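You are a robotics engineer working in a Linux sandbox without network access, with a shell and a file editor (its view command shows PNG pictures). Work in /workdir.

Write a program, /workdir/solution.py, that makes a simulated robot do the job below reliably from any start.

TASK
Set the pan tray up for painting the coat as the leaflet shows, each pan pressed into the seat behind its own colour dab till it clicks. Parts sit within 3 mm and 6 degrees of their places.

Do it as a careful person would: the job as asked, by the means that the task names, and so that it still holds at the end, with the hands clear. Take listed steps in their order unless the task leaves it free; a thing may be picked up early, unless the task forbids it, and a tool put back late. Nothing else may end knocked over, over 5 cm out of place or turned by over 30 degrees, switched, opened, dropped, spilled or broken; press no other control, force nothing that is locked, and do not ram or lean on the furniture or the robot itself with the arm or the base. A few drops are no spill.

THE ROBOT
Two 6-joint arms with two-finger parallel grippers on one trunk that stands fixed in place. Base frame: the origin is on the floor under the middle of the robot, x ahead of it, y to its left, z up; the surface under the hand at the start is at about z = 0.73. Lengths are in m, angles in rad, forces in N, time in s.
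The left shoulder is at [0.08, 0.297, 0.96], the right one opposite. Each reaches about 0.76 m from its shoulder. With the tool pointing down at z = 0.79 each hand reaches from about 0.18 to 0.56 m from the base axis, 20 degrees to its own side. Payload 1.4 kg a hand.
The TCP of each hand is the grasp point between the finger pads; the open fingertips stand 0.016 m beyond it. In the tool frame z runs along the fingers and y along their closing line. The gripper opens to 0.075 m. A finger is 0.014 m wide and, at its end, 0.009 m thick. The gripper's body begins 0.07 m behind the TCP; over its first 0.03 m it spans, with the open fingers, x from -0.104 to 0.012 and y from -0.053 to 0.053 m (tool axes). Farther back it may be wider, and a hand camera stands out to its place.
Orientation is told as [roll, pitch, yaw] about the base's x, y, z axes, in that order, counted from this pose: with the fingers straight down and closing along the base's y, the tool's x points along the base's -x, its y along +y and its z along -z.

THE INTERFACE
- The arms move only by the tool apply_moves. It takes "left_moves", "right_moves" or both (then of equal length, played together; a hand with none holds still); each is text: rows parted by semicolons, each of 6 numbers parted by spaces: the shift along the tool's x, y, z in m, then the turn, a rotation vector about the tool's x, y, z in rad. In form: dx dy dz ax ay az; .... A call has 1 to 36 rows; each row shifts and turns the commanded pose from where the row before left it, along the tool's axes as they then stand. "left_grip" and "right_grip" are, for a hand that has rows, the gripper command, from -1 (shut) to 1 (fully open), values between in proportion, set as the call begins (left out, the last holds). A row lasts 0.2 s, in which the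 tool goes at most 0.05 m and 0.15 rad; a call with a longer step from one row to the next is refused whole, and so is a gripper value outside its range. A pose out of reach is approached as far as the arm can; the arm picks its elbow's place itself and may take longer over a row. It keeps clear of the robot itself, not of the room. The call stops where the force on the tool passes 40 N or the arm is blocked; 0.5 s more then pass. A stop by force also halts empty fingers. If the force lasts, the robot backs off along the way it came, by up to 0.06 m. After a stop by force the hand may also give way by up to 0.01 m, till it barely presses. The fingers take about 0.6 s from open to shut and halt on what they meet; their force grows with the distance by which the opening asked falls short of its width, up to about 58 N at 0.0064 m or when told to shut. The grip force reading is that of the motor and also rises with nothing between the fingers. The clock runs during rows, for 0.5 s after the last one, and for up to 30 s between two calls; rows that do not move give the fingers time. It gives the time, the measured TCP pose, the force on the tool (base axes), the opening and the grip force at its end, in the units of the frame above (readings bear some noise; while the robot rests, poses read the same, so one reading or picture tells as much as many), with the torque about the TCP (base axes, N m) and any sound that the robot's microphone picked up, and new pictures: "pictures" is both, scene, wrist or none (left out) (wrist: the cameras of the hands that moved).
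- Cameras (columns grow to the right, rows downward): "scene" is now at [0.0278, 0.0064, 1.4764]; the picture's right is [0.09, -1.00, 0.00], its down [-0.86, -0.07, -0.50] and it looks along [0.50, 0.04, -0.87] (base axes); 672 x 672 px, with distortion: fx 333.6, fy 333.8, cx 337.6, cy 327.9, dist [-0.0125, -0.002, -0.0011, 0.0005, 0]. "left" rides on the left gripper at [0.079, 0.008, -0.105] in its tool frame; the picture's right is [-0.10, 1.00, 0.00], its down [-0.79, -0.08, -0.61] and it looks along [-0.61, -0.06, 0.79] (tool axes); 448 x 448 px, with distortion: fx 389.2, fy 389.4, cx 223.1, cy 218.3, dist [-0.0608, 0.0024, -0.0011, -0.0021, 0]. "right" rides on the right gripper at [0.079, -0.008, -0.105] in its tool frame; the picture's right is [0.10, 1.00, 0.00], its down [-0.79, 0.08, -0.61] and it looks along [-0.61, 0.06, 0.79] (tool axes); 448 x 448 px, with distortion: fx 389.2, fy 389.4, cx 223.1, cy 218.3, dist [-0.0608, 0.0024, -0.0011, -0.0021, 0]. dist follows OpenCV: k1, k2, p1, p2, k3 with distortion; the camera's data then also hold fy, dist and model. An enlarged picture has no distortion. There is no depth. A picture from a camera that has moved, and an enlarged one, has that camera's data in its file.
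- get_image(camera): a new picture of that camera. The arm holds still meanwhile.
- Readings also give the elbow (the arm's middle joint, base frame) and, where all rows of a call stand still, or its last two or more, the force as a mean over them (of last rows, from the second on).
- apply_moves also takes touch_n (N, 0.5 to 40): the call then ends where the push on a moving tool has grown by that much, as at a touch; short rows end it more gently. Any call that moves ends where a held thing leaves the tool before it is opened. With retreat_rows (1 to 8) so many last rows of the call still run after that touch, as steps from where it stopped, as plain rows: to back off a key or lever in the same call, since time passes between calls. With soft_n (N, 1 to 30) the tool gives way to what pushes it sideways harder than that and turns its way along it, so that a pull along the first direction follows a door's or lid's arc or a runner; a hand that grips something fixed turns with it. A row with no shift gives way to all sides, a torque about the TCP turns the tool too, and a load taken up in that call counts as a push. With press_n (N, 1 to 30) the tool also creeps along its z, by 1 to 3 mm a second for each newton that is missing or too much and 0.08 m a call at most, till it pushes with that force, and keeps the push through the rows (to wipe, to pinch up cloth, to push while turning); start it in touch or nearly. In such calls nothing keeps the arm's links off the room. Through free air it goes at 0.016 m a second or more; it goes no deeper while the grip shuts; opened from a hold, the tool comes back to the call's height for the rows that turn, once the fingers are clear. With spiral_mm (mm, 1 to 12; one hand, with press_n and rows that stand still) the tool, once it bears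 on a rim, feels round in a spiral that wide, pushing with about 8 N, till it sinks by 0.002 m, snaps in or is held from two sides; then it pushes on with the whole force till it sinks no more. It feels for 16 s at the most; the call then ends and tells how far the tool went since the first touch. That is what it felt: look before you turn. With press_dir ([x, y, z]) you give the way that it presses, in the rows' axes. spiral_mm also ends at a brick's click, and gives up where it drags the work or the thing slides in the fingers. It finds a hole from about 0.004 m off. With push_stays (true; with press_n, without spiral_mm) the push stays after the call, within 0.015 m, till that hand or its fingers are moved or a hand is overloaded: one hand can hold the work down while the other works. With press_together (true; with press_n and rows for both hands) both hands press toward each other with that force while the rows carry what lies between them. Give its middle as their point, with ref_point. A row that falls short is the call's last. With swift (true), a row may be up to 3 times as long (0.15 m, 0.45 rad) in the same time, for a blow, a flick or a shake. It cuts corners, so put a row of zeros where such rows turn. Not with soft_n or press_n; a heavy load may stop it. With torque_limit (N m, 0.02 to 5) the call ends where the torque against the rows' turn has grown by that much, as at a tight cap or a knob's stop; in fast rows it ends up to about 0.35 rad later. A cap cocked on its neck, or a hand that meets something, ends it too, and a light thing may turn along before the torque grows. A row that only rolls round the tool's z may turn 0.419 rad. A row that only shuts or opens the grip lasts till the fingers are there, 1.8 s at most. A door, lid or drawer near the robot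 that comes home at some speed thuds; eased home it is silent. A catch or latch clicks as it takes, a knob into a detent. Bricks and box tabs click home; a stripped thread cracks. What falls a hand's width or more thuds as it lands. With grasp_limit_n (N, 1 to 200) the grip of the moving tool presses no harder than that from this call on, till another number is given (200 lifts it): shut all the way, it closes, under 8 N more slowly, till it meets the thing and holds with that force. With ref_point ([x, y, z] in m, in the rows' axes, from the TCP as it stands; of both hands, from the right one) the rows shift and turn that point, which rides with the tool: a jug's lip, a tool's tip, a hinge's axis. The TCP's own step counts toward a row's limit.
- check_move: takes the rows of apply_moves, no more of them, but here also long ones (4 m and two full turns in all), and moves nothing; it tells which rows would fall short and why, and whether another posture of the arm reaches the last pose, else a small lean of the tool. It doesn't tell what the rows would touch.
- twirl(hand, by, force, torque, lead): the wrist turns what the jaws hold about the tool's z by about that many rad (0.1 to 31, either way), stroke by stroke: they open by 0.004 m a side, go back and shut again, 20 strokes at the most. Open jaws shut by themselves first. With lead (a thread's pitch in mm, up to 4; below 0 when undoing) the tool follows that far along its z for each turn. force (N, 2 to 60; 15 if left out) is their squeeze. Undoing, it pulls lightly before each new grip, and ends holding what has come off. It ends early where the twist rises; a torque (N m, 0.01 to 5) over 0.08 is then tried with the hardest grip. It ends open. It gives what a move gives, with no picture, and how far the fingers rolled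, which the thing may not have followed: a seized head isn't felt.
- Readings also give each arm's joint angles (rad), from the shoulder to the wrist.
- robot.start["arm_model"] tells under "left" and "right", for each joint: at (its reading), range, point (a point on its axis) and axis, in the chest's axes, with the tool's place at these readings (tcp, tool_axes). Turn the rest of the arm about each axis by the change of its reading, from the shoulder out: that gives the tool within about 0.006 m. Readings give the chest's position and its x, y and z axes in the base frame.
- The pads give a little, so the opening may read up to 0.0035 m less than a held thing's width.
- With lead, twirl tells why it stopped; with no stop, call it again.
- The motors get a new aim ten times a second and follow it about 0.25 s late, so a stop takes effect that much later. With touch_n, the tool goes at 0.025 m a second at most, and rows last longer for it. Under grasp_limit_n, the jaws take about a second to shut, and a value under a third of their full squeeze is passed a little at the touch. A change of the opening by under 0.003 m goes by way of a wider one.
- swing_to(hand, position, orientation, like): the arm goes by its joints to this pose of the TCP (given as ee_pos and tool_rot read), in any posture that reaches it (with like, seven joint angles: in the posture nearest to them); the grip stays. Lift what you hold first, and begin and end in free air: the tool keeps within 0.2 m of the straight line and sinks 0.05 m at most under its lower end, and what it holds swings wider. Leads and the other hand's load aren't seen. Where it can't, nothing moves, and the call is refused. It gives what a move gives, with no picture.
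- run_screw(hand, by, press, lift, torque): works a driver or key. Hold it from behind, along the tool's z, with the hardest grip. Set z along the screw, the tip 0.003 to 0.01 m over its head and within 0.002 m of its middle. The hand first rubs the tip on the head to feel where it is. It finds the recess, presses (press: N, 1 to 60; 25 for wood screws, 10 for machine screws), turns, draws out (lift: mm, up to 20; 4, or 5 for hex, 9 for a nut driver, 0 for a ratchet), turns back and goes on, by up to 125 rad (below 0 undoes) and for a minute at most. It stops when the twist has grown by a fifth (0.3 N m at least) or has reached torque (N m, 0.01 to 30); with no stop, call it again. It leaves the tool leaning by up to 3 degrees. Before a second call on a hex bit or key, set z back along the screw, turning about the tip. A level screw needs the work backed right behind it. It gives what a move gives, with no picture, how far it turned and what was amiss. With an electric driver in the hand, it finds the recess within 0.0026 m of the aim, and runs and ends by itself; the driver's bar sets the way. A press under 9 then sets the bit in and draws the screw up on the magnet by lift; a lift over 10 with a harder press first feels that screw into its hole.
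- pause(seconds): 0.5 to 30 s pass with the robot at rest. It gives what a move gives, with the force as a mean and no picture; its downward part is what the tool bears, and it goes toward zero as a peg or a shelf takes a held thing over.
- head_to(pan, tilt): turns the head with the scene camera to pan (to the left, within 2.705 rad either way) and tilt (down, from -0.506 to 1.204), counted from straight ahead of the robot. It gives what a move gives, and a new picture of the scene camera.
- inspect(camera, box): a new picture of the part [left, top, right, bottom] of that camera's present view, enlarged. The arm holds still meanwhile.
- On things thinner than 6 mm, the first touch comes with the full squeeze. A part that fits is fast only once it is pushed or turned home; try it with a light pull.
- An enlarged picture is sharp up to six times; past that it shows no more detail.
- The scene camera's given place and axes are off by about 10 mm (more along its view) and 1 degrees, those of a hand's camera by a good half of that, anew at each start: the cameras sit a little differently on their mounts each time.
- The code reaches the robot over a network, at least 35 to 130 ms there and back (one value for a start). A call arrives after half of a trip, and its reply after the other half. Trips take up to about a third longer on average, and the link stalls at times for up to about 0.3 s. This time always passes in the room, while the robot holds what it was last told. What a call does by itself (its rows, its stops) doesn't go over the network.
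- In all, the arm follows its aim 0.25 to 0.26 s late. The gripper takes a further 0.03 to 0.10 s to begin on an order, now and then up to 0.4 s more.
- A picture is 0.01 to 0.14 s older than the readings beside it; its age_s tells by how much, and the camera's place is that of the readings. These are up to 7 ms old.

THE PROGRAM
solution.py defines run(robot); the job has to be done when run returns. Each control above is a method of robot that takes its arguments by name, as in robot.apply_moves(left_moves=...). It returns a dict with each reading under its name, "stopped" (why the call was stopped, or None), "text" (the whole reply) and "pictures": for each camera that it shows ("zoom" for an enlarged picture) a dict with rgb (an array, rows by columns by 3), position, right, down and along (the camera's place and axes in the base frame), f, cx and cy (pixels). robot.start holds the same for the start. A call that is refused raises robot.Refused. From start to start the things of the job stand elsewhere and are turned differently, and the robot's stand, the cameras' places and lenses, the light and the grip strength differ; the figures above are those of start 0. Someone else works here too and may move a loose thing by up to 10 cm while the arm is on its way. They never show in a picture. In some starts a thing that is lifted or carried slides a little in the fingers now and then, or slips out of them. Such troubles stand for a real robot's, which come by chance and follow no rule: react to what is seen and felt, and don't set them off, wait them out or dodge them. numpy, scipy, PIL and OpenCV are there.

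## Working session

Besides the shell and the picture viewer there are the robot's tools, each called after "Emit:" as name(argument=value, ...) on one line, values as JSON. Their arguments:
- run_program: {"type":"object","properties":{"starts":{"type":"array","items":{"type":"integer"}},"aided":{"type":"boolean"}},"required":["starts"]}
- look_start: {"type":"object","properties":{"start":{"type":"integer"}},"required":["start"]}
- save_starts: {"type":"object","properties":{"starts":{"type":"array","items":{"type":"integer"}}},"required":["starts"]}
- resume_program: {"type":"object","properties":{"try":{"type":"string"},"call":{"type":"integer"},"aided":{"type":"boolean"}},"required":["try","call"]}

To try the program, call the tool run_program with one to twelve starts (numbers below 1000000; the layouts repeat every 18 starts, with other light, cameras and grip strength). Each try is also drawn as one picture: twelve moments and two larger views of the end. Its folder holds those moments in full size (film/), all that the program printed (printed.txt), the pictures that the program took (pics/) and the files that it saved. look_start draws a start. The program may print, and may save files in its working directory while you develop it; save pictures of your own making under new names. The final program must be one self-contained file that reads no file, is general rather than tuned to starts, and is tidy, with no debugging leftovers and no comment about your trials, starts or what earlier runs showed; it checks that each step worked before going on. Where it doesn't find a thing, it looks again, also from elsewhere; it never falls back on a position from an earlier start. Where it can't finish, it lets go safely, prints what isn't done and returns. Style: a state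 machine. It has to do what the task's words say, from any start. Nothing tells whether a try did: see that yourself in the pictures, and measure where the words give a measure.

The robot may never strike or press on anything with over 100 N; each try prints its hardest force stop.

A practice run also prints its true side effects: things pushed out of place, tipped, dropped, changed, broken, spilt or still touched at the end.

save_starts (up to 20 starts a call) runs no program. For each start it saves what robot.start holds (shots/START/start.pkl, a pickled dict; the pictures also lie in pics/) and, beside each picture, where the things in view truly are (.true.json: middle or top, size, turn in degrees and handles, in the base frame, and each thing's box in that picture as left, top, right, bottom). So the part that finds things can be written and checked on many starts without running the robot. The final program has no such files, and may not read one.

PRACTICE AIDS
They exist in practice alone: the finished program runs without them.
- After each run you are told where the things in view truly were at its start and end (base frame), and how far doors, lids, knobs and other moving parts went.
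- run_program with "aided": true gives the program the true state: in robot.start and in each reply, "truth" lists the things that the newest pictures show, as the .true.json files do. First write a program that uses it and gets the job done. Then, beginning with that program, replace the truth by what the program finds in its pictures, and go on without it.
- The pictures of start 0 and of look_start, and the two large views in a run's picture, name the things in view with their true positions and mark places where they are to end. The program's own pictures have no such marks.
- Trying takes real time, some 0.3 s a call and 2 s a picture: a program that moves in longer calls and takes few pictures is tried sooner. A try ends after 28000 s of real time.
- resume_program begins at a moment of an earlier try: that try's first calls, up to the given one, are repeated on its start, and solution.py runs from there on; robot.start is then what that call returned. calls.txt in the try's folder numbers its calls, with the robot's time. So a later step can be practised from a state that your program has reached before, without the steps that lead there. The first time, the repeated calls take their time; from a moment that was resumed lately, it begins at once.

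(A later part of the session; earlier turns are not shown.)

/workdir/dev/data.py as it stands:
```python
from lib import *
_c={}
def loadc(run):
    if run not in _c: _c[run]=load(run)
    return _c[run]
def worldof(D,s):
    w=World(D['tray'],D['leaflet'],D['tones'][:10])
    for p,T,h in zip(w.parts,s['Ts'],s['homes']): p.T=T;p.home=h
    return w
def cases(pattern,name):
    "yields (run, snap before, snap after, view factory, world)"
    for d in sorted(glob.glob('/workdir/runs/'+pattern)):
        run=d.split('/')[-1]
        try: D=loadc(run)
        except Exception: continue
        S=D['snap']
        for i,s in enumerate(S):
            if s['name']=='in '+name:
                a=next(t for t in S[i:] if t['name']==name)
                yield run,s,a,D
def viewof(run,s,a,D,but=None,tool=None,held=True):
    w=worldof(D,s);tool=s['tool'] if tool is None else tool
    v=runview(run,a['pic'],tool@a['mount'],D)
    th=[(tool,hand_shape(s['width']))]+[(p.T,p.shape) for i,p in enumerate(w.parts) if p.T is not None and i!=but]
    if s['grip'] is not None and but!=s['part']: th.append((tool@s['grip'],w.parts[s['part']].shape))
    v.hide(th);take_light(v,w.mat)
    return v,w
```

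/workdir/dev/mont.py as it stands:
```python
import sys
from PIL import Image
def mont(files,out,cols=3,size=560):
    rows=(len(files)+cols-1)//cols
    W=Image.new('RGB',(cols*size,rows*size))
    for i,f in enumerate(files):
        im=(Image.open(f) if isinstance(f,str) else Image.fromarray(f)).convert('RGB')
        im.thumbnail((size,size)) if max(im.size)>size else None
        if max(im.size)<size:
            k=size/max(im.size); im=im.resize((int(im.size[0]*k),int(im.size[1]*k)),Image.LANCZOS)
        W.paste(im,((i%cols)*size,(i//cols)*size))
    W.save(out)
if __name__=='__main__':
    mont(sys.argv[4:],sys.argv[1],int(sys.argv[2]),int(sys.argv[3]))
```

```bash
cd /workdir; cat > /tmp/q4.py <<'EOF'
import cv2,numpy as np,sys
d='runs/045_start175/pics/'
names=['497_zoom','505_left','508_zoom','515_zoom','517_right','521_right','524_right','556_zoom','559_right','562_right','588_zoom','751_zoom']
ims=[]
for n in names:
    im=cv2.imread(d+n+'.png'); im=np.uint8(255*(im/255.)**0.8); im=cv2.resize(im,(400,400),interpolation=cv2.INTER_AREA); cv2.putText(im,n,(5,20),0,0.6,(0,255,255),2); ims.append(im)
cv2.imwrite('/tmp/v.jpg',np.vstack([np.hstack(ims[k:k+4]) for k in range(0,12,4)]),[1,88])
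EOF
python3 /tmp/q4.py; ls runs/045_start175/pics/*.png | sed -n '128,140p' | xargs -n1 basename | tr '\n' ' '; sed -n 60,337p src/p4*.py
```

```text
562_right.png 568_right.png 570_right.png 587_zoom.png 588_zoom.png 590_right.png 591_right.png 594_right.png 596_right.png 601_right.png 603_right.png 607_right.png 621_right.png     up = T[2, :3]
    if shape.round:
        flat = Z * np.sign(up[2]) if abs(up[2]) > 0.7 else up * (1, 1, 0)
    else:
        flat = np.where(abs(up) == abs(up).max(), up, 0)
    turn = Rotation.align_vectors([Z], [T[:3, :3] @ flat / norm(flat)])[0]
    return pose(T[:3, 3], turn.as_matrix() @ T[:3, :3])


def attitudes(shape, tumbled):
    """The turns in which a search tries a shape."""
    if shape is BRUSH:
        return [] if tumbled else [spin(Z, yaw) for yaw in range(2, 362, 4)]
    if shape.round and not tumbled:
        return [pose()] + [spin(Z, yaw) @ spin(X, 20) for yaw in range(0, 360, 45)]
    return [spin(Z, yaw) @ stance for stance in (shape.stances[1:] if tumbled else shape.stances[:1])
            for yaw in range(0, 360 if abs(stance[2, 2]) < 0.5 else 1 if shape.round else 180, 15)]


class World:
    """The tray, the leaflet and the parts, as the cameras have found them."""

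    def __init__(self, tray, leaflet, dabs):
        self.mat, self.tray, self.leaflet = tray, None, leaflet

        def part(name, shape, tone, place, floor, depth, yaw=0):
            return Part(name, shape, tone, pose((*place, floor + shape.half[2]), Z * yaw), depth)

        self.parts = [part(f"pan {k % 5 + 1} of the {('back', 'front')[k // 5]} row", PAN, dab, seat, PLATE, 3.5)
                      for k, (seat, dab) in enumerate(zip(SEATS, dabs))]
        self.parts += [part(f"{name} dipper", DIPPER, STEEL, ring, PLATE, 4.7)
                       for name, ring in zip(("back", "front"), RINGS)]
        self.rest = part("brush rest", REST, BLACK, SLOT, PLATE, 5.6)
        self.parts += [part("mixing dish", DISH, TEAL, RINGS[2], PLATE, 4.7), self.rest]
        self.parts += [part(f"{name} brush", BRUSH, tone, (SLOT[0] + side * NOTCH, BRUSH_MIDDLE),
                            PLATE + NOTCH_FLOOR, 5, 90)
                       for name, tone, side in (("blue", BLUE, 1), ("yellow", YELLOW, -1))]
        self.put_tray(tray)

    def put_tray(self, tray):
        """Notes where the tray is, with the seats and what sits in them."""
        self.tray = tray
        for part in self.parts:
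            part.goal = tray @ part.seat
            if part.home:
                part.T = part.goal

    def floor(self, points):
        """The height of the table, the mat or the tray under some points."""
        heights = np.full(len(points), -MAT_THICKNESS)
        for frame, blocks in ((self.mat, ON_MAT), (self.tray, ON_TRAY)):
            x, y, _ = apply(inv(frame), points).T
            for middle_x, middle_y, half_x, half_y, top in blocks:
                heights[(abs(x - middle_x) <= half_x) & (abs(y - middle_y) <= half_y) & (heights < top)] = top
        return MAT_TOP + heights

    def obstacles(self, but=None):
        """All that a hand must keep clear of, as (pose, half size, whether round); table and mat come first."""
        found = [(frame @ pose((x, y, top - 50)), (half_x, half_y, 50), False)
                 for frame, blocks in ((self.mat, ON_MAT + POSTS), (self.tray, ON_TRAY))
                 for x, y, half_x, half_y, top in blocks]
        found += [(part.T, part.shape.half, part.shape.round)
                  for part in self.parts if part is not but and part.T is not None]
        found += [(self.leaflet @ pose((30, 0, 150)), (35, 215, 160), False),
                  (self.leaflet @ spin(Y, -LEAFLET_SLANT) @ pose((100, 0, 75)), (35, 215, 75), False),  # its stand
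                  (self.mat @ pose((430, 740, 200)), (300, 300, 600), False),       # the shelf
                  (pose((0, 0, 825)), (ROBOT_FRONT, 430, 17), False)]
        return found + [(pose((60, y, 930)), (62, 62, 90), True) for y in (-300, 300)]

    def misfit(self, view, part, T):
        """How little the colour seen at a pose is that of the part."""
        spots = apply(T, part.shape.skin)
        spots = spots[view.shows(spots)]
        if len(spots) < 3 or part.shape is DIPPER and tilt(T) > 135:        # its bottom is a mirror
            return 1.0
        tone, eye = view.tones(view.colour(spots)), view.camera[:3, 3] - T[:3, 3]
        if part.shape is PAN and eye @ T[:3, 2] < 0.13 * norm(eye):         # its paint does not show
            return 0.7 + unlike(tone, np.array(WHITE) - (0.3, 0, 0, 0)) / 2
        return unlike(tone, part.tone)

    def rise(self, part, T, footprint=1.0):
        """How far a pose, or each of a stack, must go up for the part to just touch what is under it."""
        under, points = apply(T, footprint * part.bulk), apply(T, part.bulk)
        return (self.floor(under.reshape(-1, 3)).reshape(under.shape[:-1]) - points[..., 2]).max(-1)

    def uneven(self, part, T):
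        """Whether a part at this pose lies on or near a step, where it may be tipped."""
        return np.ptp(self.floor(apply(T, 1.2 * part.bulk))) > 0

    def on_tray(self, T):
        return (abs((inv(self.tray) @ T)[:2, 3]) < TRAY.half[:2] + 10).all()

    def laid(self, part, T):
        """A pose put down on what is under it, and levelled unless it is plainly tipped."""
        flat = levelled(part.shape, T)
        T = flat if part.shape is BRUSH or norm(gap(T, flat)[3:]) < 6 else T
        return raised(T, self.rise(part, T, 0.85))

    def settle(self, view, part, T, thorough):
        """Fits a pose near T in which the part lies level or tipped over an edge: (pose, support)."""
        results = []
        for tipping in (False, True):
            S, sight = T, T[:3, 3] - view.camera[:3, 3]
            for reaches in ((4, 3, 2), (2, 1.5)):
                S = levelled(part.shape, S)
                if tipping:
                    tips = pose(S[:3, 3]) @ TIPS @ pose(turn=S[:3, :3])
                    S = tips[self.rise(part, tips).argmin()]
                footprint = 1 if tipping or part.shape is BRUSH else 0.2
                for _ in range(3):
                    S = pose(0.8 * sight * self.rise(part, S, footprint) / sight[2]) @ S
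                lean = 3 if tipping else 0.3
                spread = (4, 4, 0.7, lean, lean, 8)
                S, support, _ = fit([view], part.shape, S, spread, reaches=reaches)
            if thorough:
                S, support, _ = locate(view, part.shape, S, spread)
            results.append((S, support - 0.03 * max(self.rise(part, S, 0.75) - 2, 0)))
            if part.shape is BRUSH or support < 0.3 or not self.uneven(part, S):
                break
        return max(results, key=lambda result: result[1])

    def sightings(self, view, parts, tumbled):
        """Places in a picture where one of these parts, all of one shape, may lie."""
        shape = parts[0].shape
        tones = [part.tone for part in parts] + ([np.array(WHITE)] if tumbled and shape in (PAN, DIPPER) else [])
        seen = view.tones(halved(view.smooth))
        tint = np.max([np.exp(-unlike(seen, tone) ** 2 / 2) for tone in tones], axis=0).astype(np.float32) * view.open
        tinted = cv2.erode(tint, np.ones((2, 2))) > 0.5
        turns = [raised(turn, -apply(turn, parts[0].bulk)[:, 2].min()) for turn in attitudes(shape, tumbled)]
        rough = []
        for x, y in itertools.product(range(-150, 400, 150), range(-680, 400, 150)):
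            tile = self.mat @ pose((x, y, 0))
            pixels = view.project(apply(tile, corners((-70, -70, 0), (70, 70, 20))))
            (left, top), (right, bottom) = np.clip([pixels.min(0), pixels.max(0)], 0, view.size).astype(int) // 2
            if tinted[top:bottom, left:right].any():
                for turn in turns:
                    rough += slide(view, shape, tile @ turn, 90, 0, tint, 1 + len(parts) // 2)
        chosen = []
        for _, T in sorted(rough, key=lambda pair: -pair[0]):
            close = sum(norm(T[:3, 3] - other[:3, 3]) < 14 for other in chosen)
            if close < 3 and self.on_table(view, T):
                chosen.append(T)
                if len(chosen) == 3 * len(parts) + 8:
                    break

        def rated(T, thorough):
            T, support = self.settle(view, parts[0], T, thorough)
            merit = slide(view, shape, T, 0, 0, tint)[0][0]
            unlikely = 0.1 * round(tilt(T) / 90)
            return (0.6 * support + 0.7 * merit) * min(1, view.share(shape, T) + 0.2) - unlikely, view, T

        found = [rated(slide(view, shape, T, 6, 0, tint)[0][1], False) for T in chosen]
        best = []
        for quality, _, T in sorted(found, key=lambda item: -item[0]):
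            new = all(norm(gap(likest(shape, T, other), other)) > 10 for other in best)
            if new and quality > 0.45 and min(self.misfit(view, part, T) for part in parts) < 3:
                best.append(T)
        return found + [rated(T, True) for T in best[:len(parts) + 2]]

    def on_table(self, view, T):
        """Whether a pose is on the table, and what shows there is not a drawing on the leaflet."""
        x, y, _ = (inv(self.mat) @ T)[:3, 3]
        place, eye = (inv(self.leaflet) @ np.array([T, view.camera]))[:, :3, 3]
        return -230 < x < 480 and y < 440 and not hidden(place[None], eye, [SHEET], 8)[0]

    def follow_tray(self, views):
        """Finds the tray again, in case that it has been shifted."""
        starts = [self.tray] + [T for yaw in range(-20, 21, 4)
                                for _, T in slide(views[0], TRAY, self.tray @ spin(Z, yaw), 120, 0)]
        fits = [fit(views, TRAY, T, (5, 5, 0.01, 0.01, 0.01, 3)) for T in starts]
        T, support, _ = max(fits, key=lambda result: result[1])
        if support > 0.5 and norm(gap(self.tray, T)) > 1.5:
            self.put_tray(pose((*T[:2, 3], MAT_TOP), Z * gap(pose(), T)[5]))

    def search(self, views):
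        """Looks all over the pictures for the parts whose place is not known."""
        known = [(part.shape, part.T) for part in self.parts if part.T is not None]
        for view, thing in itertools.product(views, [(TRAY, self.tray), (MAT, self.mat), (STANDS, self.mat)] + known):
            view.erase(*thing)
        pans, dippers, others = self.parts[:10], self.parts[10:12], self.parts[12:]
        for group in [pans] + [[part] for part in others] + [dippers]:
            missing = [part for part in group if part.T is None]
            ways = (False, True) if any(part.tries for part in missing) else (False,) if missing else ()
            found = [item for view in views for tumbled in ways for item in self.sightings(view, missing, tumbled)]
            for enough in (0.72, 0.52):
                self.assign(views, [part for part in missing if part.T is None], found, enough)

    def track(self, views, part):
        """Checks that a part is still at its last place. One that was in its seat is only doubted."""
        views = [view for view in views if view.shows(apply(part.T, part.bulk)).all()]
        for view in views:
            view.hide([(other.T, other.shape) for other in self.parts if other is not part and other.T is not None])
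            look = part.look.sunk(part.depth) if part.home else part.look
            if part.home and part.shape.round:      # it may have been tipped in its ring
                T, support, _ = locate(view, look, part.T, (1.5, 1.5, 1.5, 6, 6, 3))
            else:
                T, support, _ = locate(view, look, part.T, (4, 4, 0.3, 1, 1, 3), enough=0.7)
            there = support > SURE and self.misfit(view, part, T) < 2.3
            view.hide([])
            if there and part.home:
                part.home = norm(part.off_goal(T)[:2]) < 2.5 and tilt(T) < 4.5
            elif there:
                part.T = T
            if there:
                return
        if views:
            part.T, part.home = part.T if part.post else None, False

    def assign(self, views, parts, found, enough):
        """Gives each part the sighting that suits it best."""
        taken = [part.T for part in self.parts if part.T is not None]
        distinct = []
        for quality, view, T in sorted(found, key=lambda item: -item[0]):
            suits = [quality - 0.03 * self.misfit(view, part, T) ** 2
                     - 0.1 * sum(norm(T[:2, 3] - place) < 15 for place in part.sought) for part in parts]
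            if max(suits, default=0) > enough and all(norm(T[:3, 3] - other[:3, 3]) > 15 for other in taken):
                taken.append(T)
                distinct.append((suits, T))
        worth = np.array([suits for suits, _ in distinct]).reshape(len(distinct), len(parts)) - enough
        for row, column in zip(*linear_sum_assignment(np.maximum(worth, 0), maximize=True)):
            if worth[row, column] > 0:
                parts[column].T = distinct[row][1]
                for view in views:
                    view.erase(parts[column].shape, parts[column].T)


def find_tray(view):
    """The tray's rough pose from a picture of the whole table."""
    rough = [pair for x in (350, 500) for y in (-100, 50, 200) for yaw in (-8, -4, 0, 4, 8)
             for pair in slide(view, TRAY_ON_MAT, pose((x, y, MAT_TOP), Z * yaw), 100, 0)]
    fits = [fit([view], TRAY_ON_MAT, T, (20, 20, 15, 1.5, 1.5, 4))
            for _, T in sorted(rough, key=lambda pair: -pair[0])[:5]]
    return max(fits, key=lambda result: result[1])[0]


def refine_tray(views, rough):
    """The tray's pose and its support, from enlarged pictures."""
    sight = rough[:3, 3] - views[0].camera[:3, 3]
    places = [rough[:3, 3] + sight * (MAT_TOP + height - rough[2, 3]) / sight[2] for height in range(-40, 41, 10)]
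    starts = [pair for place in places for yaw in range(-8, 9, 2)
              for pair in slide(views[0], TRAY, pose(place, Z * yaw), 110, 0)]
    near = [locate(views[0], TRAY, T, (3, 3, 8, 1.2, 1.2, 1), enough=0.92)[0]
            for _, T in sorted(starts, key=lambda pair: -pair[0])[:5]]
    return max((fit(views, TRAY, T, (20, 20, 15, 1.5, 1.5, 2))[:2] for T in near), key=lambda result: result[1])


def take_light(view, tray):
    """Notes the mat's colour in a picture."""
    spots = apply(tray, np.array([(x, y, 0) for x in range(-165, 160, 15) for y in range(-340, 341, 20)
                                  if abs(x) > 110 or abs(y) > 145]))
    spots = spots[view.shows(spots)]
    if len(spots) > 10:
        view.grey = view.colour(spots)


def find_mount(view, mount, opening):
    """The camera's pose in the tool frame, from the fingers in its picture, or None."""
    hand, tool = hand_shape(opening), view.camera @ inv(mount)
    starts = [T for depth in range(-24, 25, 3)
              for _, T in slide(view, hand, pose(depth * view.camera[:3, 2]) @ tool, 24)]
    T, support, _ = max((fit([view], hand, T, (5, 5, 5, 0.6, 0.6, 0.6), tool, (8, 6, 4, 3, 2, 1.5)) for T in starts),
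                        key=lambda result: result[1])
    return inv(T) @ view.camera if support > 0.8 else None


def find_leaflet(views, tray):
    """The leaflet's pose. The lines printed on it look like the foot of one that stands farther back."""
    rough = [pair for view in views for yaw in np.arange(-14, 15, 1.0)
             for pair in slide(view, LEAFLET, tray @ pose((220, 0, -MAT_THICKNESS), Z * yaw)
                               @ spin(Y, LEAFLET_SLANT), 90, 0, count=2)]
    starts = [T for _, T in sorted(rough, key=lambda pair: -pair[0]) if (inv(tray) @ T)[0, 3] > 175][:12]
    fits = [fit(views, LEAFLET, T, (10, 10, 0.3, 0.3, 2, 3)) for T in starts]
    return max(fits, key=lambda result: result[1] - 0.002 * max((inv(tray) @ result[0])[0, 3], 220))[0]


def read_dabs(view, tray):
    patch = np.array([(x - DAB_BEFORE_SEAT, y, PLATE) for x in (-1, 0, 1) for y in (-3, 0, 3, 6)])
    return [view.tones(view.colour(apply(tray, patch + (*seat, 0)))) for seat in SEATS]
```

View /tmp/v.jpg

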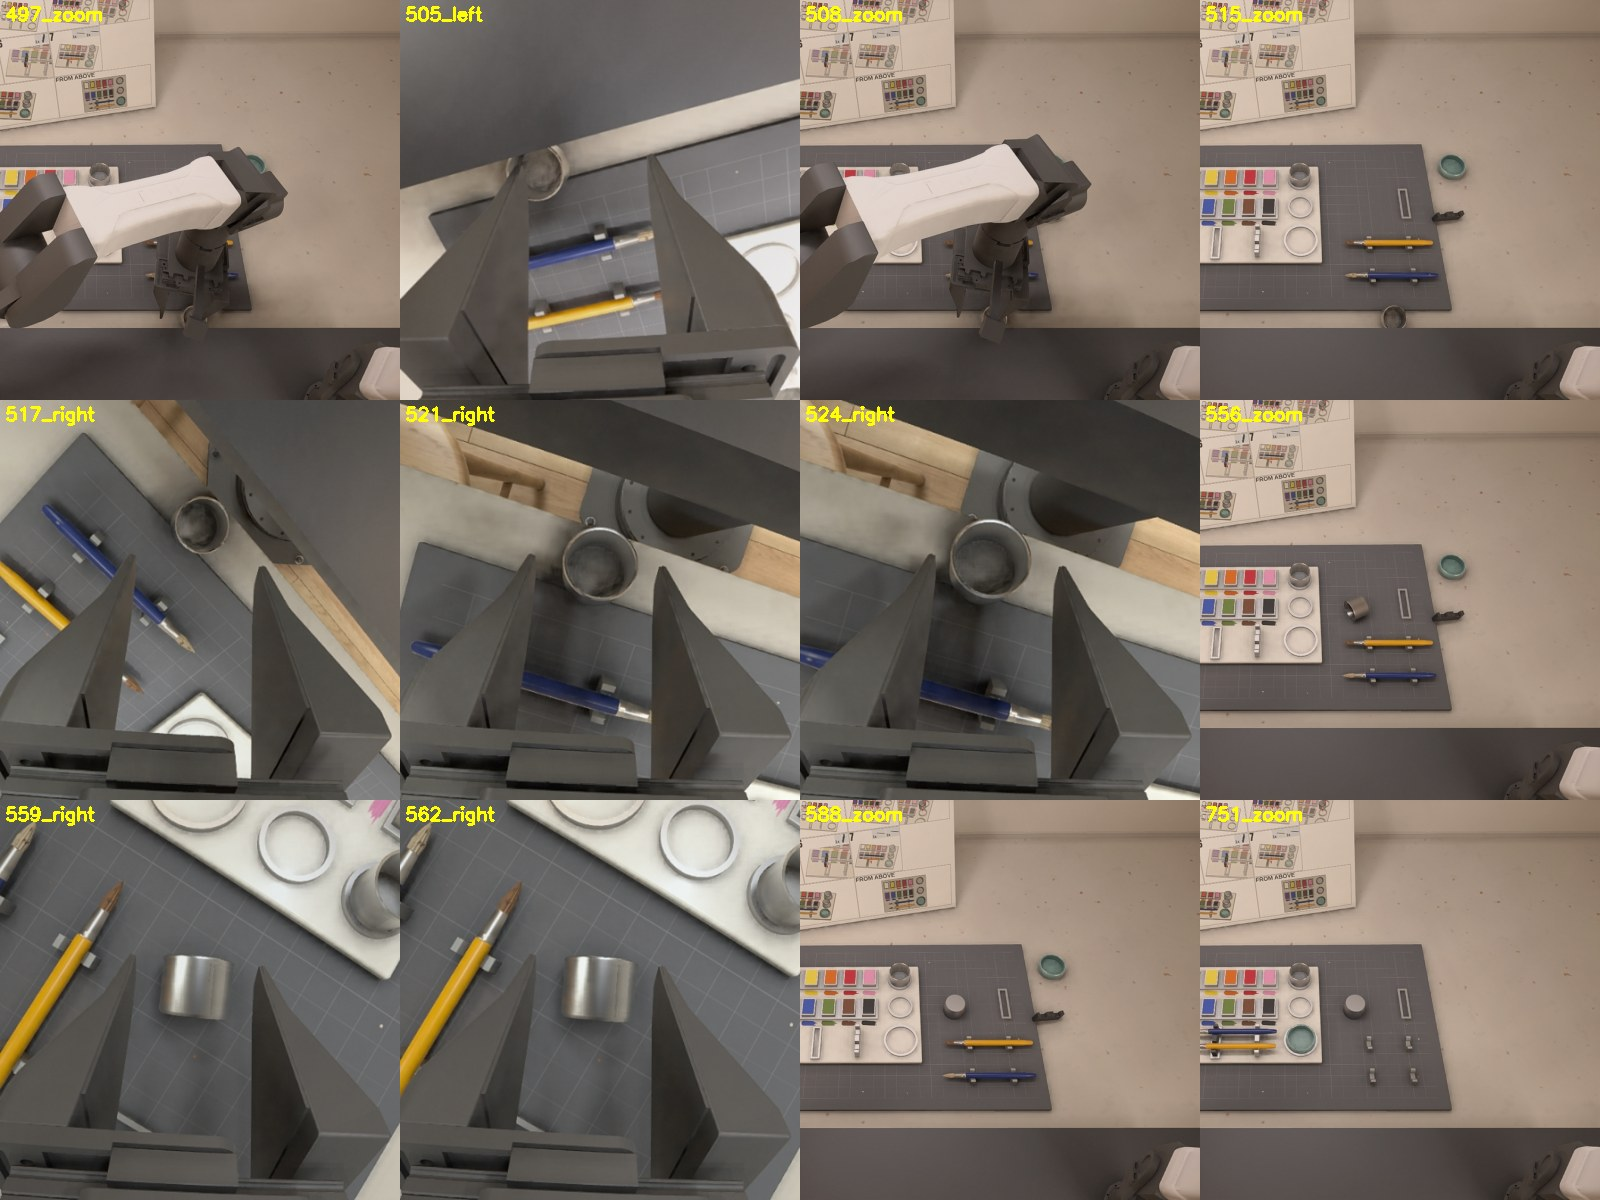

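```bash
cd /workdir; sed -n 1,58p src/p4*.py; cat src/p3*.py | sed -n 1,269p
```

```text
# ------------------------------------------------------------------------------- the work place

TIPS = np.array([pose()] + [pose(turn=axis * angle) for axis in circle((0, 0, 0), 1, 12) for angle in range(4, 33, 4)])


class Part:
    """A loose thing: how it looks, where it lies (T, None while unknown) and where it belongs."""

    def __init__(self, name, shape, tone, seat, depth):
        self.name, self.shape, self.tone = name, shape, np.array(tone)
        self.look = BLANK_PAN if shape is PAN and unlike(self.tone, np.array(WHITE)) < 1.5 else shape
        self.seat = seat                    # its place in the tray's frame
        self.goal = None                    # and in the world
        self.depth = depth                  # how far it sinks past the rim of its seat
        self.bulk = shape.bulk() * ((1, 0, 1) if shape is BRUSH else 1)
        self.T = None
        self.home = False
        self.clicked = self.fast = False    # a pan: whether it has clicked in, and no catch has let go since
        self.jarred = False                 # whether a catch has let go with the hand close by
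        self.crooked = 0                    # how far it looked turned from its goal
        self.toppled = False                # a cup: whether it has lain on its side, so that either end may be up
        self.tries = self.relays = 0
        self.failed = []                    # (arm, tool pose) of the holds that did not work
        self.sought = []                    # the places where a hand's camera did not find it
        self.post = None                    # (arm, tool pose) from which it was seen in its seat

    def off_goal(self, T):
        """The least shift and turn that take a pose of the part to its goal."""
        return gap(T, likest(self.shape, self.goal, T))

    def sits(self, T, leeway=1):
        """Whether a pose of the part is that in its seat, as near as a camera tells."""
        off = self.off_goal(T) / leeway
        across = 1.4 if self.shape is BRUSH and self.tries < 3 else 1.8     # nothing holds a brush endwise
        return norm(off[:2]) < across and abs(off[2]) < 2.8 and norm(off[3:]) < 3.8


def either_way(view, shape, T):
    """The pose of a cup, or the overturned one if a picture that shows an end of it bears that out better."""
    eye = (inv(T) @ view.camera)[:3, 3]
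    this, other = (fit([view], shape, T @ spin(X, flip), (2, 2, 2, 3, 3, 3))[1] for flip in (0, 180))
    return T @ spin(X, 180) if abs(eye[2]) > norm(eye) / 3 and other > this + 0.04 else T


def likest(shape, T, other):
    """Among the poses that look the same as T, the one turned least from another."""
    if shape.round or shape is BRUSH:
        turn = (inv(T) @ other)[:3, :3]
        a, b = (0, 1) if shape.round else (1, 2)
        return T @ spin(shape.axis, np.degrees(np.arctan2(turn[b, a] - turn[a, b], turn[a, a] + turn[b, b])))
    return max((T @ same for same in shape.same), key=lambda S: np.sum(S[:3, :3] * other[:3, :3]))


def levelled(shape, T):
    """The nearest pose in which a shape lies flat."""
    if shape is BRUSH:


# ------------------------------------------------------------------------------------ vision

SURE = 0.55                                 # the share of a thing's edges that must show in a picture


class View:
    """A picture with its camera: pose in the world, lens, and the things that block its sight."""

    def __init__(self, picture, camera=None):
        self.rgb = picture["rgb"]
        self.smooth = cv2.GaussianBlur(self.rgb.astype(np.float32), (0, 0), 0.6)
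        self.size = np.array(self.rgb.shape[1::-1])
        self.focal = np.array([picture["f"], picture.get("fy", picture["f"])])
        self.centre = np.array([picture["cx"], picture["cy"]])
        self.lens = picture.get("dist", np.zeros(5))
        u, _, v = np.linalg.svd(np.c_[picture["right"], picture["down"], picture["along"]])
        self.told = pose(1000 * np.array(picture["position"]), u @ v)
        self.camera = self.told if camera is None else camera
        self.blocks = []                    # (pose in the camera's frame, shape)
        self.strokes = None
        self.covered = np.zeros(self.size[::-1] // 2, np.uint8)     # where things have been found, at half size
        self.open = np.ones(self.size[::-1] // 2, np.float32)       # and where they may still be
        self.grey = np.full(3, 98.0)

    def hide(self, things):
        """Tells which things, as (pose, shape), may block the sight from now on."""
        self.blocks = [(inv(self.camera) @ T, shape) for T, shape in things]

    def project(self, points):
        local = (points - self.camera[:3, 3]) @ self.camera[:3, :3]
        flat = local[..., :2] / np.maximum(local[..., 2:], 10)
        if self.lens.any():
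            k1, k2, p1, p2, k3 = self.lens
            r = np.minimum((flat * flat).sum(-1, keepdims=True), 2.5)
            flat = flat * (1 + r * (k1 + r * (k2 + r * k3)) + 2 * flat @ [[p2], [p1]]) + r * (p2, p1)
        return flat * self.focal + self.centre

    def box_round(self, point, half):
        middle = self.project(point).clip(half, self.size - half)
        return [int(edge) for edge in np.r_[middle - half, middle + half]]

    def slopes(self, points):
        """Pixels per mm that points move in the picture along each world axis."""
        axes = self.camera[:3, :3].T
        local = ((points - self.camera[:3, 3]) @ axes.T)[..., None]
        depth = np.maximum(local[..., 2:, :], 10)
        return self.focal[:, None] * (axes[:2] - local[..., :2, :] / depth * axes[2]) / depth

    def shows(self, points, border=4):
        """Which world points lie in the picture and are not behind a known thing."""
        pixels = self.project(points)
        clear = ((pixels >= border) & (pixels < self.size - 1 - border)).all(1)
        for T, shape in self.blocks:
            back = inv(self.camera @ T)
            clear[clear] = ~hidden(apply(back, points[clear]), inv(T)[:3, 3], shape.solids, 1.0)
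        return clear

    def outline(self, shape, T, whole=False):
        """The edges of a shape that show: own-frame points, pixels and normals in the picture."""
        eye = (inv(T) @ self.camera)[:3, 3]
        points, tangents = shape.seen_from(eye)
        if not whole:
            clear = self.shows(apply(T, points))
            points, tangents = points[clear], tangents[clear]
        pixels = self.project(apply(T, points))
        along = self.project(apply(T, points + 0.1 * tangents)) - pixels
        normals = along[:, ::-1] * (-1, 1) / (norm(along, axis=1)[:, None] + 1e-12)
        # An edge that runs away from the eye keeps fewer of its points.
        broadside = norm(np.cross(tangents, eye - points), axis=1) / norm(eye - points, axis=1)
        kept = np.diff(np.cumsum(np.minimum(1.2 * broadside, 1)).astype(int), prepend=0) > 0
        return points[kept], pixels[kept], normals[kept]

    def share(self, shape, T):
        """How much of a shape's outline the picture shows."""
        return self.shows(apply(T, self.outline(shape, T, whole=True)[0])).mean()

    def sample(self, pixels, image=None):
        pixels = np.asarray(pixels, np.float32)
        return cv2.remap(self.smooth if image is None else image, pixels[..., 0], pixels[..., 1],
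                         cv2.INTER_CUBIC, borderMode=cv2.BORDER_REPLICATE)

    def colour(self, points):
        return np.median(self.sample(self.project(points)[None])[0], axis=0)

    def tones(self, colours):
        """Lightness and chroma against the mat's colour, which cancels the light."""
        ratio = np.log(np.maximum(colours, 4) / self.grey)
        return np.concatenate([ratio.mean(-1, keepdims=True), ratio - ratio.mean(-1, keepdims=True)], -1)

    def erase(self, shape, T):
        """Takes a thing that is accounted for out of the search for others."""
        pixels = np.round(self.outline(shape, T)[1] / 2 - 0.25).astype(np.int32)
        if len(pixels) and len(shape.skin):
            for image, value in [(self.covered, 1)] + [(strokes, -0.05) for strokes in self.stroke_maps()]:
                cv2.fillConvexPoly(image, cv2.convexHull(pixels), value)
        for strokes, pixel in itertools.product(self.stroke_maps(), pixels):
            cv2.circle(strokes, pixel, 1, 0, -1)

    def erase_unchanged(self, earlier):
        """Keeps the search to what differs from an earlier picture, or lay under a loose thing then."""
        now, then = (view.tones(halved(view.smooth)) for view in (self, earlier))
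        changed = (cv2.blur(norm(now - then, axis=2), (3, 3)) > 0.12) | earlier.covered
        self.open = cv2.dilate(changed, np.ones((5, 5))).astype(np.float32)
        self.strokes = [np.minimum(strokes, strokes * self.open) for strokes in self.stroke_maps()]

    def edges_near(self, pixels, normals, reach):
        """For each pixel, how far along its normal the likeliest edge lies, and how sure it is."""
        steps = np.arange(-reach - 1, reach + 1.01, 0.5)
        across = pixels[:, None] + normals[:, None] * steps[:, None]
        along = normals[:, None, ::-1] * (-1, 1)
        profile = sum(self.sample(across + k * along) for k in (-2, -1, 0, 1, 2)) / 5
        rise = norm(profile[:, 2:] - profile[:, :-2], axis=2) / np.sqrt(3)
        before, peak, after = rise[:, :-2], rise[:, 1:-1], rise[:, 2:]
        merit = np.sqrt(peak) * np.exp(-0.5 * (steps[2:-2] / (0.6 * reach)) ** 2)
        merit *= (peak >= before) & (peak > after) & (peak > 1.5)
        best = np.arange(len(pixels)), merit.argmax(1)
        bend = np.minimum(before[best] - 2 * peak[best] + after[best], -1e-6)
        offset = steps[2:-2][best[1]] + np.clip((before[best] - after[best]) / bend / 4, -.5, .5)
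        plain = np.clip(0.06 * profile[:, 2:-2][best].mean(1), 2.5, 6)      # edges in the dark are fainter
        return offset, (merit[best] > 0) * np.minimum(peak[best] / plain, 1)

    def stroke_maps(self):
        """How much each spot looks like an edge, at half size, for eight directions of the normal."""
        if self.strokes is None:
            dx, dy = (cv2.Sobel(self.smooth, cv2.CV_32F, *d) / 8 for d in ((1, 0), (0, 1)))
            xx, xy, yy = (dx * dx).mean(2), (dx * dy).mean(2), (dy * dy).mean(2)
            total = xx + yy + 1e-3
            self.strokes = []
            for angle in np.arange(8) * np.pi / 8:
                cos, sin = float(np.cos(angle)), float(np.sin(angle))
                share = (xx * cos ** 2 + 2 * xy * cos * sin + yy * sin ** 2) / total
                stroke = halved(total / (total + 16) * share * share * share)
                near, wide = (cv2.GaussianBlur(stroke, (0, 0), blur) for blur in (0.6, 4))
                self.strokes.append(near - 0.7 * wide)
        return self.strokes


def halved(image):
    return cv2.resize(image, None, fx=0.5, fy=0.5, interpolation=cv2.INTER_AREA)


def directions(normals):
    """Which of the eight stroke maps suits each normal."""
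    return np.round(np.arctan2(normals[:, 1], normals[:, 0]) * 8 / np.pi).astype(int) % 8


def window_mean(maps, pixels, reach):
    """The mean, over pixels and their half-size maps, of the square windows round them."""
    total = np.zeros((2 * reach + 1, 2 * reach + 1), np.float32)
    for image, (u, v) in zip(maps, (np.round(pixels / 2 - 0.25).astype(int) - reach).tolist()):
        piece = image[max(v, 0):max(v + 2 * reach + 1, 0), max(u, 0):max(u + 2 * reach + 1, 0)]
        top, left = max(-v, 0), max(-u, 0)
        total[top:top + piece.shape[0], left:left + piece.shape[1]] += piece
    return total / max(len(pixels), 1)


def slide(view, shape, T, reach, depth=1.0, tint=None, count=1):
    """Slides a shape's outline over the picture by up to reach mm: the best (merit, pose) pairs.

    depth weighs a change of height against a level shift; tint is a map of the shape's colour.
    """
    points, pixels, normals = view.outline(shape, T, whole=tint is not None)
    if len(pixels) < 12:
        return []
    every = slice(None, None, len(pixels) // (200 if tint is None else 70) + 1)
    middle = norm(pixels - pixels.mean(0), axis=1).argmin()
    anchor = apply(T, points[[middle]])[0]
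    scale = norm(view.slopes(anchor)) / 2.8
    radius = int(reach * scale) + 1
    merit = window_mean([view.stroke_maps()[way] for way in directions(normals[every])], pixels[every], radius)
    if tint is not None:
        spots = view.project(apply(T, shape.skin))
        merit += 0.25 * window_mean([tint] * len(spots), spots, radius)
    found = []
    for _ in range(count):
        _, best, _, at = cv2.minMaxLoc(merit)
        cv2.circle(merit, at, int(8 * scale), -1, -1)
        point, target = anchor.copy(), pixels[middle] + 2 * (np.array(at) - radius)
        for _ in range(2):
            slopes = view.slopes(point)
            loose = (slopes * (1, 1, depth ** 2 + 1e-4)).T
            point += loose @ np.linalg.solve(slopes @ loose, target - view.project(point))
        found.append((best, pose(point - anchor, np.eye(3)) @ T))
    return found


def fit(views, shape, T, spread, prior=None, reaches=(5, 4, 3, 2, 1.5, 1.5), frame=np.eye(3)):
    """Draws a shape's edges onto those in the pictures, held to a prior pose by its spread.

    Gives the pose, the share of its edges that the pictures bear out, and the pose's spread.
    """
    prior = T if prior is None else prior
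    axes = np.kron(np.eye(2), frame) / spread
    stiffness = axes @ axes.T
    for reach in reaches:
        pairs = []
        for view in views:
            points, pixels, normals = view.outline(shape, T)
            if len(points):
                offset, sure = view.edges_near(pixels, normals, reach)
                pairs.append((view, points, pixels + normals * offset[:, None], normals, sure))
        if sum(len(pair[1]) for pair in pairs) < 12:
            return T, 0.0, np.array(spread, float)
        sure = np.concatenate([pair[4] for pair in pairs])
        for _ in range(3):
            rows, misses = [], []
            for view, points, targets, normals, _ in pairs:
                world = apply(T, points)
                pull = np.einsum("pi,pij->pj", normals, view.slopes(world))
                rows.append(np.c_[pull, np.radians(np.cross(world - T[:3, 3], pull))])
                misses.append(((targets - view.project(world)) * normals).sum(1))
            rows, misses = np.concatenate(rows), np.concatenate(misses)
            weights = sure / (1 + (misses / (0.4 * reach)) ** 2) ** 2
            knowledge = rows.T @ (rows * weights[:, None]) + stiffness
            T = moved(T, np.linalg.solve(knowledge, rows.T @ (weights * misses)
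                                         + stiffness @ gap(T, prior)))
    support = np.mean(sure / (1 + (misses / 1.0) ** 4))
    return T, support, np.sqrt(np.diag(inv(knowledge)))


def swarm_search(view, shape, T, spread, frame):
    """A few poses round T whose edges lie on those of the picture: a swarm of poses closes in on them."""
    points, _, normals = view.outline(shape, T)
    if len(points) < 12:
        return []
    every = slice(None, None, len(points) // 100 + 1)
    points, ways = points[every], directions(normals[every])
    middle = apply(T, points.mean(0)[None])[0]
    random = np.random.default_rng(0)
    swarm = np.zeros((1, 6))
    rounds = (4000, 1.0, 2.0, 80), (25, 0.3, 1.2, 50), (25, 0.12, 0.6, 30), (25, 0.05, 0.3, 150)
    for count, scatter, blur, kept in rounds:
        swarm = (swarm[:, None] + scatter * random.standard_normal((len(swarm), count, 6))).reshape(-1, 6)
        steps = (swarm * spread).reshape(-1, 2, 3) @ frame.T
        poses = np.tile(np.eye(4), (len(swarm), 1, 1))
        poses[:, :3, :3] = Rotation.from_rotvec(steps[:, 1], degrees=True).as_matrix()
        poses[:, :3, 3] = middle + steps[:, 0] - poses[:, :3, :3] @ middle
        poses = poses @ T
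        maps = np.array([cv2.GaussianBlur(strokes, (0, 0), blur) for strokes in view.stroke_maps()])
        cells = (view.project(apply(poses, points)) / 2 + 0.25).clip(0, view.size / 2 - 1).astype(int)
        merit = maps[ways, cells[..., 1], cells[..., 0]].mean(1)
        best = np.argsort(0.004 * merit.max() * (swarm ** 2).sum(1) - merit)[:kept]
        swarm, poses = swarm[best], poses[best]
    found = []
    for T in poses:
        if len(found) < 3 and all(norm(gap(T, other)) > 2 for other in found):
            found.append(T)
    return found


def locate(view, shape, prior, spread, frame=np.eye(3), enough=0.88):
    """Like fit, for a shape that may lie some way off. The spread counts along the axes of frame."""
    def likelihood(result):
        return result[1] - 0.006 * norm(gap(prior, result[0]) @ np.kron(np.eye(2), frame) / spread) ** 2

    best = fit([view], shape, prior, spread, frame=frame)
    for centre, share in ((prior, 1.0), (None, 0.3)):
        if best[1] < enough:
            starts = swarm_search(view, shape, best[0] if centre is None else centre, share * np.array(spread), frame)
            best = max([best] + [fit([view], shape, T, spread, prior, frame=frame) for T in starts], key=likelihood)
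    return best


def unlike(tones, tone):
    """How far tones lie from a thing's own, in units of what light and gloss can do to it."""
    chroma = norm(tones[..., 1:] - tone[1:], axis=-1) / (0.06 + 0.25 * norm(tone[1:]))
    return np.hypot(chroma, (tones[..., 0] - tone[0]) / 0.5)
```

```bash
cd /workdir; cat dev/lib.py | head -60; echo ------; cat dev/t84.py; echo -----; cat dev/t87.py; grep -n "DIPPER\|def cup\|def tube" src/p2*.py src/p1*.py
```

```text
import glob,pickle,json,sys,time
for _f in sorted(glob.glob('/workdir/src/p[0-9]*.py')): exec(compile(open(_f).read(),_f,'exec'))
sys.path.insert(0,'/workdir/dev')
from mont import mont
np.set_printoptions(suppress=True,linewidth=200,precision=2)
def load(run): return pickle.load(open(glob.glob(f'/workdir/runs/{run}/log.pkl')[0],'rb'))
def draw(view,items,k=2,gamma=0.7,crop=None):
    im=cv2.resize(np.uint8(255*(view.rgb/255.)**gamma),None,fx=k,fy=k,interpolation=cv2.INTER_CUBIC)
    cols=[(255,0,0),(0,200,0),(0,120,255),(255,0,255),(255,160,0)]
    for j,(shape,T) in enumerate(items):
        for u,w in view.outline(shape,T)[1]:
            cv2.circle(im,(int(((u+.5)*k-.5)*16),int(((w+.5)*k-.5)*16)),18,cols[j%5],-1,cv2.LINE_AA,4)
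    if crop is not None:
        u,w=(np.array(crop[:2])*k).astype(int);r=int(crop[2]*k)
        im=cv2.copyMakeBorder(im,r,r,r,r,0)[max(w,0):max(w,0)+2*r,max(u,0):max(u,0)+2*r]
    return im
def ortho(view,T,ext,res=0.1,grid=5,gamma=0.6):
    "picture rectified onto the plane z=0 of pose T"
    A,B=np.meshgrid(np.arange(ext[0],ext[1],res),np.arange(ext[2],ext[3],res))
    im=view.sample(view.project(apply(T,np.stack([A,B,0*A],-1).reshape(-1,3))).reshape(*A.shape,2),view.rgb)
    im=np.uint8(255*(im/255.)**gamma).copy();o=im.copy()
    for x in np.arange(np.ceil(ext[0]/grid)*grid,ext[1],grid): cv2.line(o,(int(round((x-ext[0])/res)),0),(int(round((x-ext[0])/res)),9999),(255,0,0) if x==0 else (0,200,255),1)
    for x in np.arange(np.ceil(ext[2]/grid)*grid,ext[3],grid): cv2.line(o,(0,int(round((x-ext[2])/res))),(9999,int(round((x-ext[2])/res))),(255,0,0) if x==0 else (0,200,255),1)
    return cv2.addWeighted(im,.55,o,.45,0)
def stack(ims,out):
    w=max(i.shape[1] for i in ims)
    cv2.imwrite(out,np.vstack([cv2.copyMakeBorder(i,0,4,0,w-i.shape[1],0) for i in ims])[...,::-1])
def runview(run,call,camera=None,D=None):
    D=D or load(run);r=D['log'][call-1][2];name=list(r['pictures'])[0];p=dict(r['pictures'][name])
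    k=sum(len(l[2]['pictures']) for l in D['log'][:call-1])
    f=sorted((f for f in glob.glob(f'/workdir/runs/{run}/pics/*.png') if '/000_' not in f),key=lambda f:int(f.split('/')[-1].split('_')[0]))[k];p['rgb']=cv2.imread(f)[...,::-1].copy()
    return View(p,camera)
------
from data import *
from t5 import desc
class FR: pass
D=load('039_start159')
s=[s for s in D['snap'] if s['name']=='survey' and s['call']==377][0]
import pickle
start=pickle.load(open(sorted(glob.glob('/workdir/shots/*/start.pkl'))[0],'rb'))
arms=[Arm('left',start,None),Arm('right',start,None)]
def chain(w,p):
    o=''
    for k in range(5):
        t=time.time();leg=plan_leg(w,arms,p)
        if leg is None: return o+' NONE'
        o+=f' [{desc(leg)} endlean {180-tilt(leg.end@leg.hold):.0f} tilt {tilt(leg.end):.0f} t{time.time()-t:.0f}]';p.T=leg.end;p.relays+=1
        if leg.last: return o
for i,T0,name in [(10,pose((684,-406,749))@spin(Z,y)@spin(Y,90),f'dip side {y}') for y in (0,60,90,180)]+[(10,pose((600,-420,745))@spin(Y,180),'dip upside'),(9,pose((450,330,738+12))@spin(X,90),'pan side'),(9,pose((450,330,738+7))@spin(X,180),'pan upside'),(9,pose((450,330,738+17))@spin(Y,90),'pan end'),(13,pose((450,330,738+4))@spin(X,90),'rest side'),(12,pose((450,330,738+9))@spin(X,180),'dish upside')]:
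    w=worldof(D,s); p=w.parts[i]; p.home=False; p.T=T0
    print(name,chain(w,p),flush=True)
-----
from data import *
# surveys in which a dipper was looked for anew
def zooms(run,D,call,w):
    vs=[]
    for c in (call-1,call):
        v=runview(run,c,None,D); v.camera=D['mend']@v.told; take_light(v,w.mat); vs.append(v)
    return vs
for pat in sys.argv[1:]:
  for run,s,a,D in cases(pat,'survey'):
    ch=[i for i in (10,11) if s['part']==i and s['grip'] is None and (s['Ts'][i] is None or a['Ts'][i] is None or norm(s['Ts'][i][:3,3]-a['Ts'][i][:3,3])>20)]
    if not ch: continue
    w=worldof(D,a); i=ch[0]; w.parts[i].T=None; w.parts[i].tries=1
    vs=zooms(run,D,a['pic'],w)
    st=next(t for t in D['snap'] if t['name']=='start')
    w0=worldof(D,st); b=zooms(run,D,st['pic'],w0)
    for v in b:
        for p in w0.parts:
            if p.T is not None: v.erase(p.shape,p.T)
    for v,e in zip(vs,b): v.erase_unchanged(e)
    w.search(vs); T=w.parts[i].T; O=a['Ts'][i]
    f=lambda T: None if T is None else (T[:3,3].round(0).tolist(),round(tilt(T)))
    print(run,a['call'],i,'then',f(O),'now',f(T),flush=True)
src/p2_shapes.py:112:DIPPER, DISH = Cup(19, 30, 1.5, 2, (18.75, 14.05)), Cup(26, 18, 3.15, 4, (24.4, 7.4))
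```

```bash
cd /workdir; grep -n "^class Shape" -A75 src/p1*.py | head -150; grep -n "^class Cup" -A48 src/p*.py | cut -d- -f3- ; cat dev/data.py
```

```text
97:class Shape:
98-    """What a camera can make out of a thing: its edges, its tinted faces and what it hides."""
99-
100-    def __init__(self, half=(0, 0, 0), step=2.0):
101-        self.half = np.array(half, float)
102-        self.step = step
103-        self.edges = np.zeros((0, 10))      # point, tangent, side from which alone it shows, rounding
104-        self.lathe = np.zeros((0, 3))       # station on the axis, radius, slope
105-        self.axis = Z
106-        self.solids = []
107-        self.skin = np.zeros((0, 3))        # where its colour shows
108-        self.round = False
109-        self.same = [pose()]                # turns that leave it looking the same
110-        self.stances = [pose()]             # the ways in which it can lie, the right one first
111-
112-    def bulk(self):
113-        """Points all over the outside of the shape."""
114-        grid = np.array(list(itertools.product(*(np.linspace(-1, 1, int(h / 2.5) + 2) for h in self.half))))
115-        grid = grid[abs(grid).max(1) == 1]
116-        if self.round:
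117-            grid[:, :2] *= (abs(grid[:, :2]).max(1) / (norm(grid[:, :2], axis=1) + 1e-9))[:, None]
118-        return grid * self.half
119-
120-    def path(self, points, facing=(0, 0, 0), rounding=0):
121-        points = np.array(points, float)
122-        for a, b in zip(points, points[1:]):
123-            count = max(1, int(norm(b - a) / self.step))
124-            part = (np.arange(count) + 1.0)[:, None] / (count + 1)
125-            rest = np.tile(np.r_[(b - a) / norm(b - a), facing, rounding], (count, 1))
126-            self.edges = np.r_[self.edges, np.c_[a + part * (b - a), rest]]
127-
128-    def frame(self, centre, half_x, half_y, facing=0, rounding=0):
129-        """A level rectangle; facing 1 or -1 shows each side from outside or inside only."""
130-        for out, along in ((X * half_x, Y * half_y), (Y * half_y, X * half_x)):
131-            for side in (1, -1):
132-                middle = np.add(centre, side * out)
133-                self.path([middle - along, middle + along], facing * side * out / norm(out), rounding)
134-
135-    def slab(self, centre, half_y, profile, pieces):
136-        """A plate from the right half of its outline in x and z, and that of its convex pieces."""
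137-        def faces(points):
138-            return [np.insert(np.array(points, float), 1, side * half_y, axis=1) + centre for side in (-1, 1)]
139-        outline = faces(profile + [(-x, z) for x, z in profile[::-1]] + profile[:1])
140-        for points in outline + list(np.stack(outline, 1)[:-1]):
141-            self.path(points)
142-        for piece in pieces:
143-            right, left = (np.concatenate(faces([(side * x, z) for x, z in piece])) for side in (1, -1))
144-            self.solids += [hull(np.r_[right, left])] if min(piece)[0] == 0 else [hull(right), hull(left)]
145-
146-    def ring(self, centre, radius, facing=0):
147-        out = circle((0, 0, 0), 1, int(2 * np.pi * radius / self.step))
148-        self.edges = np.r_[self.edges, np.c_[centre + radius * out, np.cross(Z, out), facing * out, np.zeros(len(out))]]
149-
150-    def turned(self, axis, profile):
151-        """The outline of a round body from its profile of (station, radius)."""
152-        self.axis = axis
153-        for a, b in zip(np.array(profile, float), profile[1:]):
154-            count = max(1, int((b[0] - a[0]) / self.step))
155-            part = (np.arange(count) + 1.0)[:, None] / (count + 1)
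156-            slope = np.full(count, (b[1] - a[1]) / (b[0] - a[0]))
157-            self.lathe = np.r_[self.lathe, np.c_[a + part * (b - a), slope]]
158-
159-    def sunk(self, depth):
160-        """The same shape with its foot hidden in a seat."""
161-        shape = copy.copy(self)
162-        shape.edges = self.edges[self.edges[:, 2] > depth - self.half[2]]
163-        return shape
164-
165-    def holding(self, things):
166-        """The same shape, partly hidden by things that are set into it, as (pose, shape)."""
167-        shape = copy.copy(self)
168-        shape.solids = self.solids + [planes @ inv(T) - (0, 0, 0, 1.2)
169-                                      for T, thing in things for planes in thing.solids]
170-        return shape
171-
172-    def seen_from(self, eye):
src/p1_geometry.py:193:class Cup(Shape):
    """A round vessel with a rounded lip."""

    def __init__(self, radius, height, wall, floor, lip):
        super().__init__((radius, radius, height / 2))
        self.wall, self.floor = wall, floor - height / 2
        self.lip = lip                      # the radius and height of the lip's core
        self.round = True
        self.ring(Z * (0.7 - height / 2), radius - 0.3)
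        self.turned(Z, [(-height / 2, radius), (height / 2, radius)])
        self.solids = [hull(np.r_[circle(Z * height / 2, radius, 18),
                                  circle(Z * (0.7 - height / 2), radius - 0.3, 18)])]
        self.skin = circle((0, 0, 0), radius * 0.7, 12)
        self.same = [spin(Z, yaw) for yaw in range(0, 360, 15)]
        self.stances += [spin(X, 90), spin(X, 180)]

    def seen_from(self, eye):
        radius, _, top = self.half
        out = circle((0, 0, 0), 1, int(2 * np.pi * radius / self.step))
        along = np.cross(Z, out)
        lip = out * self.lip[0] + Z * self.lip[1]
        grazing = np.cross(along, eye - lip)
        grazing /= norm(grazing, axis=1)[:, None]
        found = [np.hstack(super().seen_from(eye))]
        for normals in (grazing, -grazing):
            clear = (normals[:, 2] > -0.3) & ((eye[2] > top) | (out @ eye > radius))
            found.append(np.c_[lip + normals * self.wall / 2, along][clear])
        if eye[2] > top:
            floor = out * (radius - self.wall) + Z * self.floor
            mouth = floor + (eye - floor) * (top - self.floor) / (eye[2] - self.floor)
            found.append(np.c_[floor, along][norm(mouth[:, :2], axis=1) < radius - self.wall - 0.5])
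        return np.hsplit(np.concatenate(found), 2)
from lib import *
_c={}
def loadc(run):
    if run not in _c: _c[run]=load(run)
    return _c[run]
def worldof(D,s):
    w=World(D['tray'],D['leaflet'],D['tones'][:10])
    for p,T,h in zip(w.parts,s['Ts'],s['homes']): p.T=T;p.home=h
    return w
def cases(pattern,name):
    "yields (run, snap before, snap after, view factory, world)"
    for d in sorted(glob.glob('/workdir/runs/'+pattern)):
        run=d.split('/')[-1]
        try: D=loadc(run)
        except Exception: continue
        S=D['snap']
        for i,s in enumerate(S):
            if s['name']=='in '+name:
                a=next(t for t in S[i:] if t['name']==name)
                yield run,s,a,D
def viewof(run,s,a,D,but=None,tool=None,held=True):
    w=worldof(D,s);tool=s['tool'] if tool is None else tool
    v=runview(run,a['pic'],tool@a['mount'],D)
    th=[(tool,hand_shape(s['width']))]+[(p.T,p.shape) for i,p in enumerate(w.parts) if p.T is not None and i!=but]
    if s['grip'] is not None and but!=s['part']: th.append((tool@s['grip'],w.parts[s['part']].shape))
    v.hide(th);take_light(v,w.mat)
    return v,w
```

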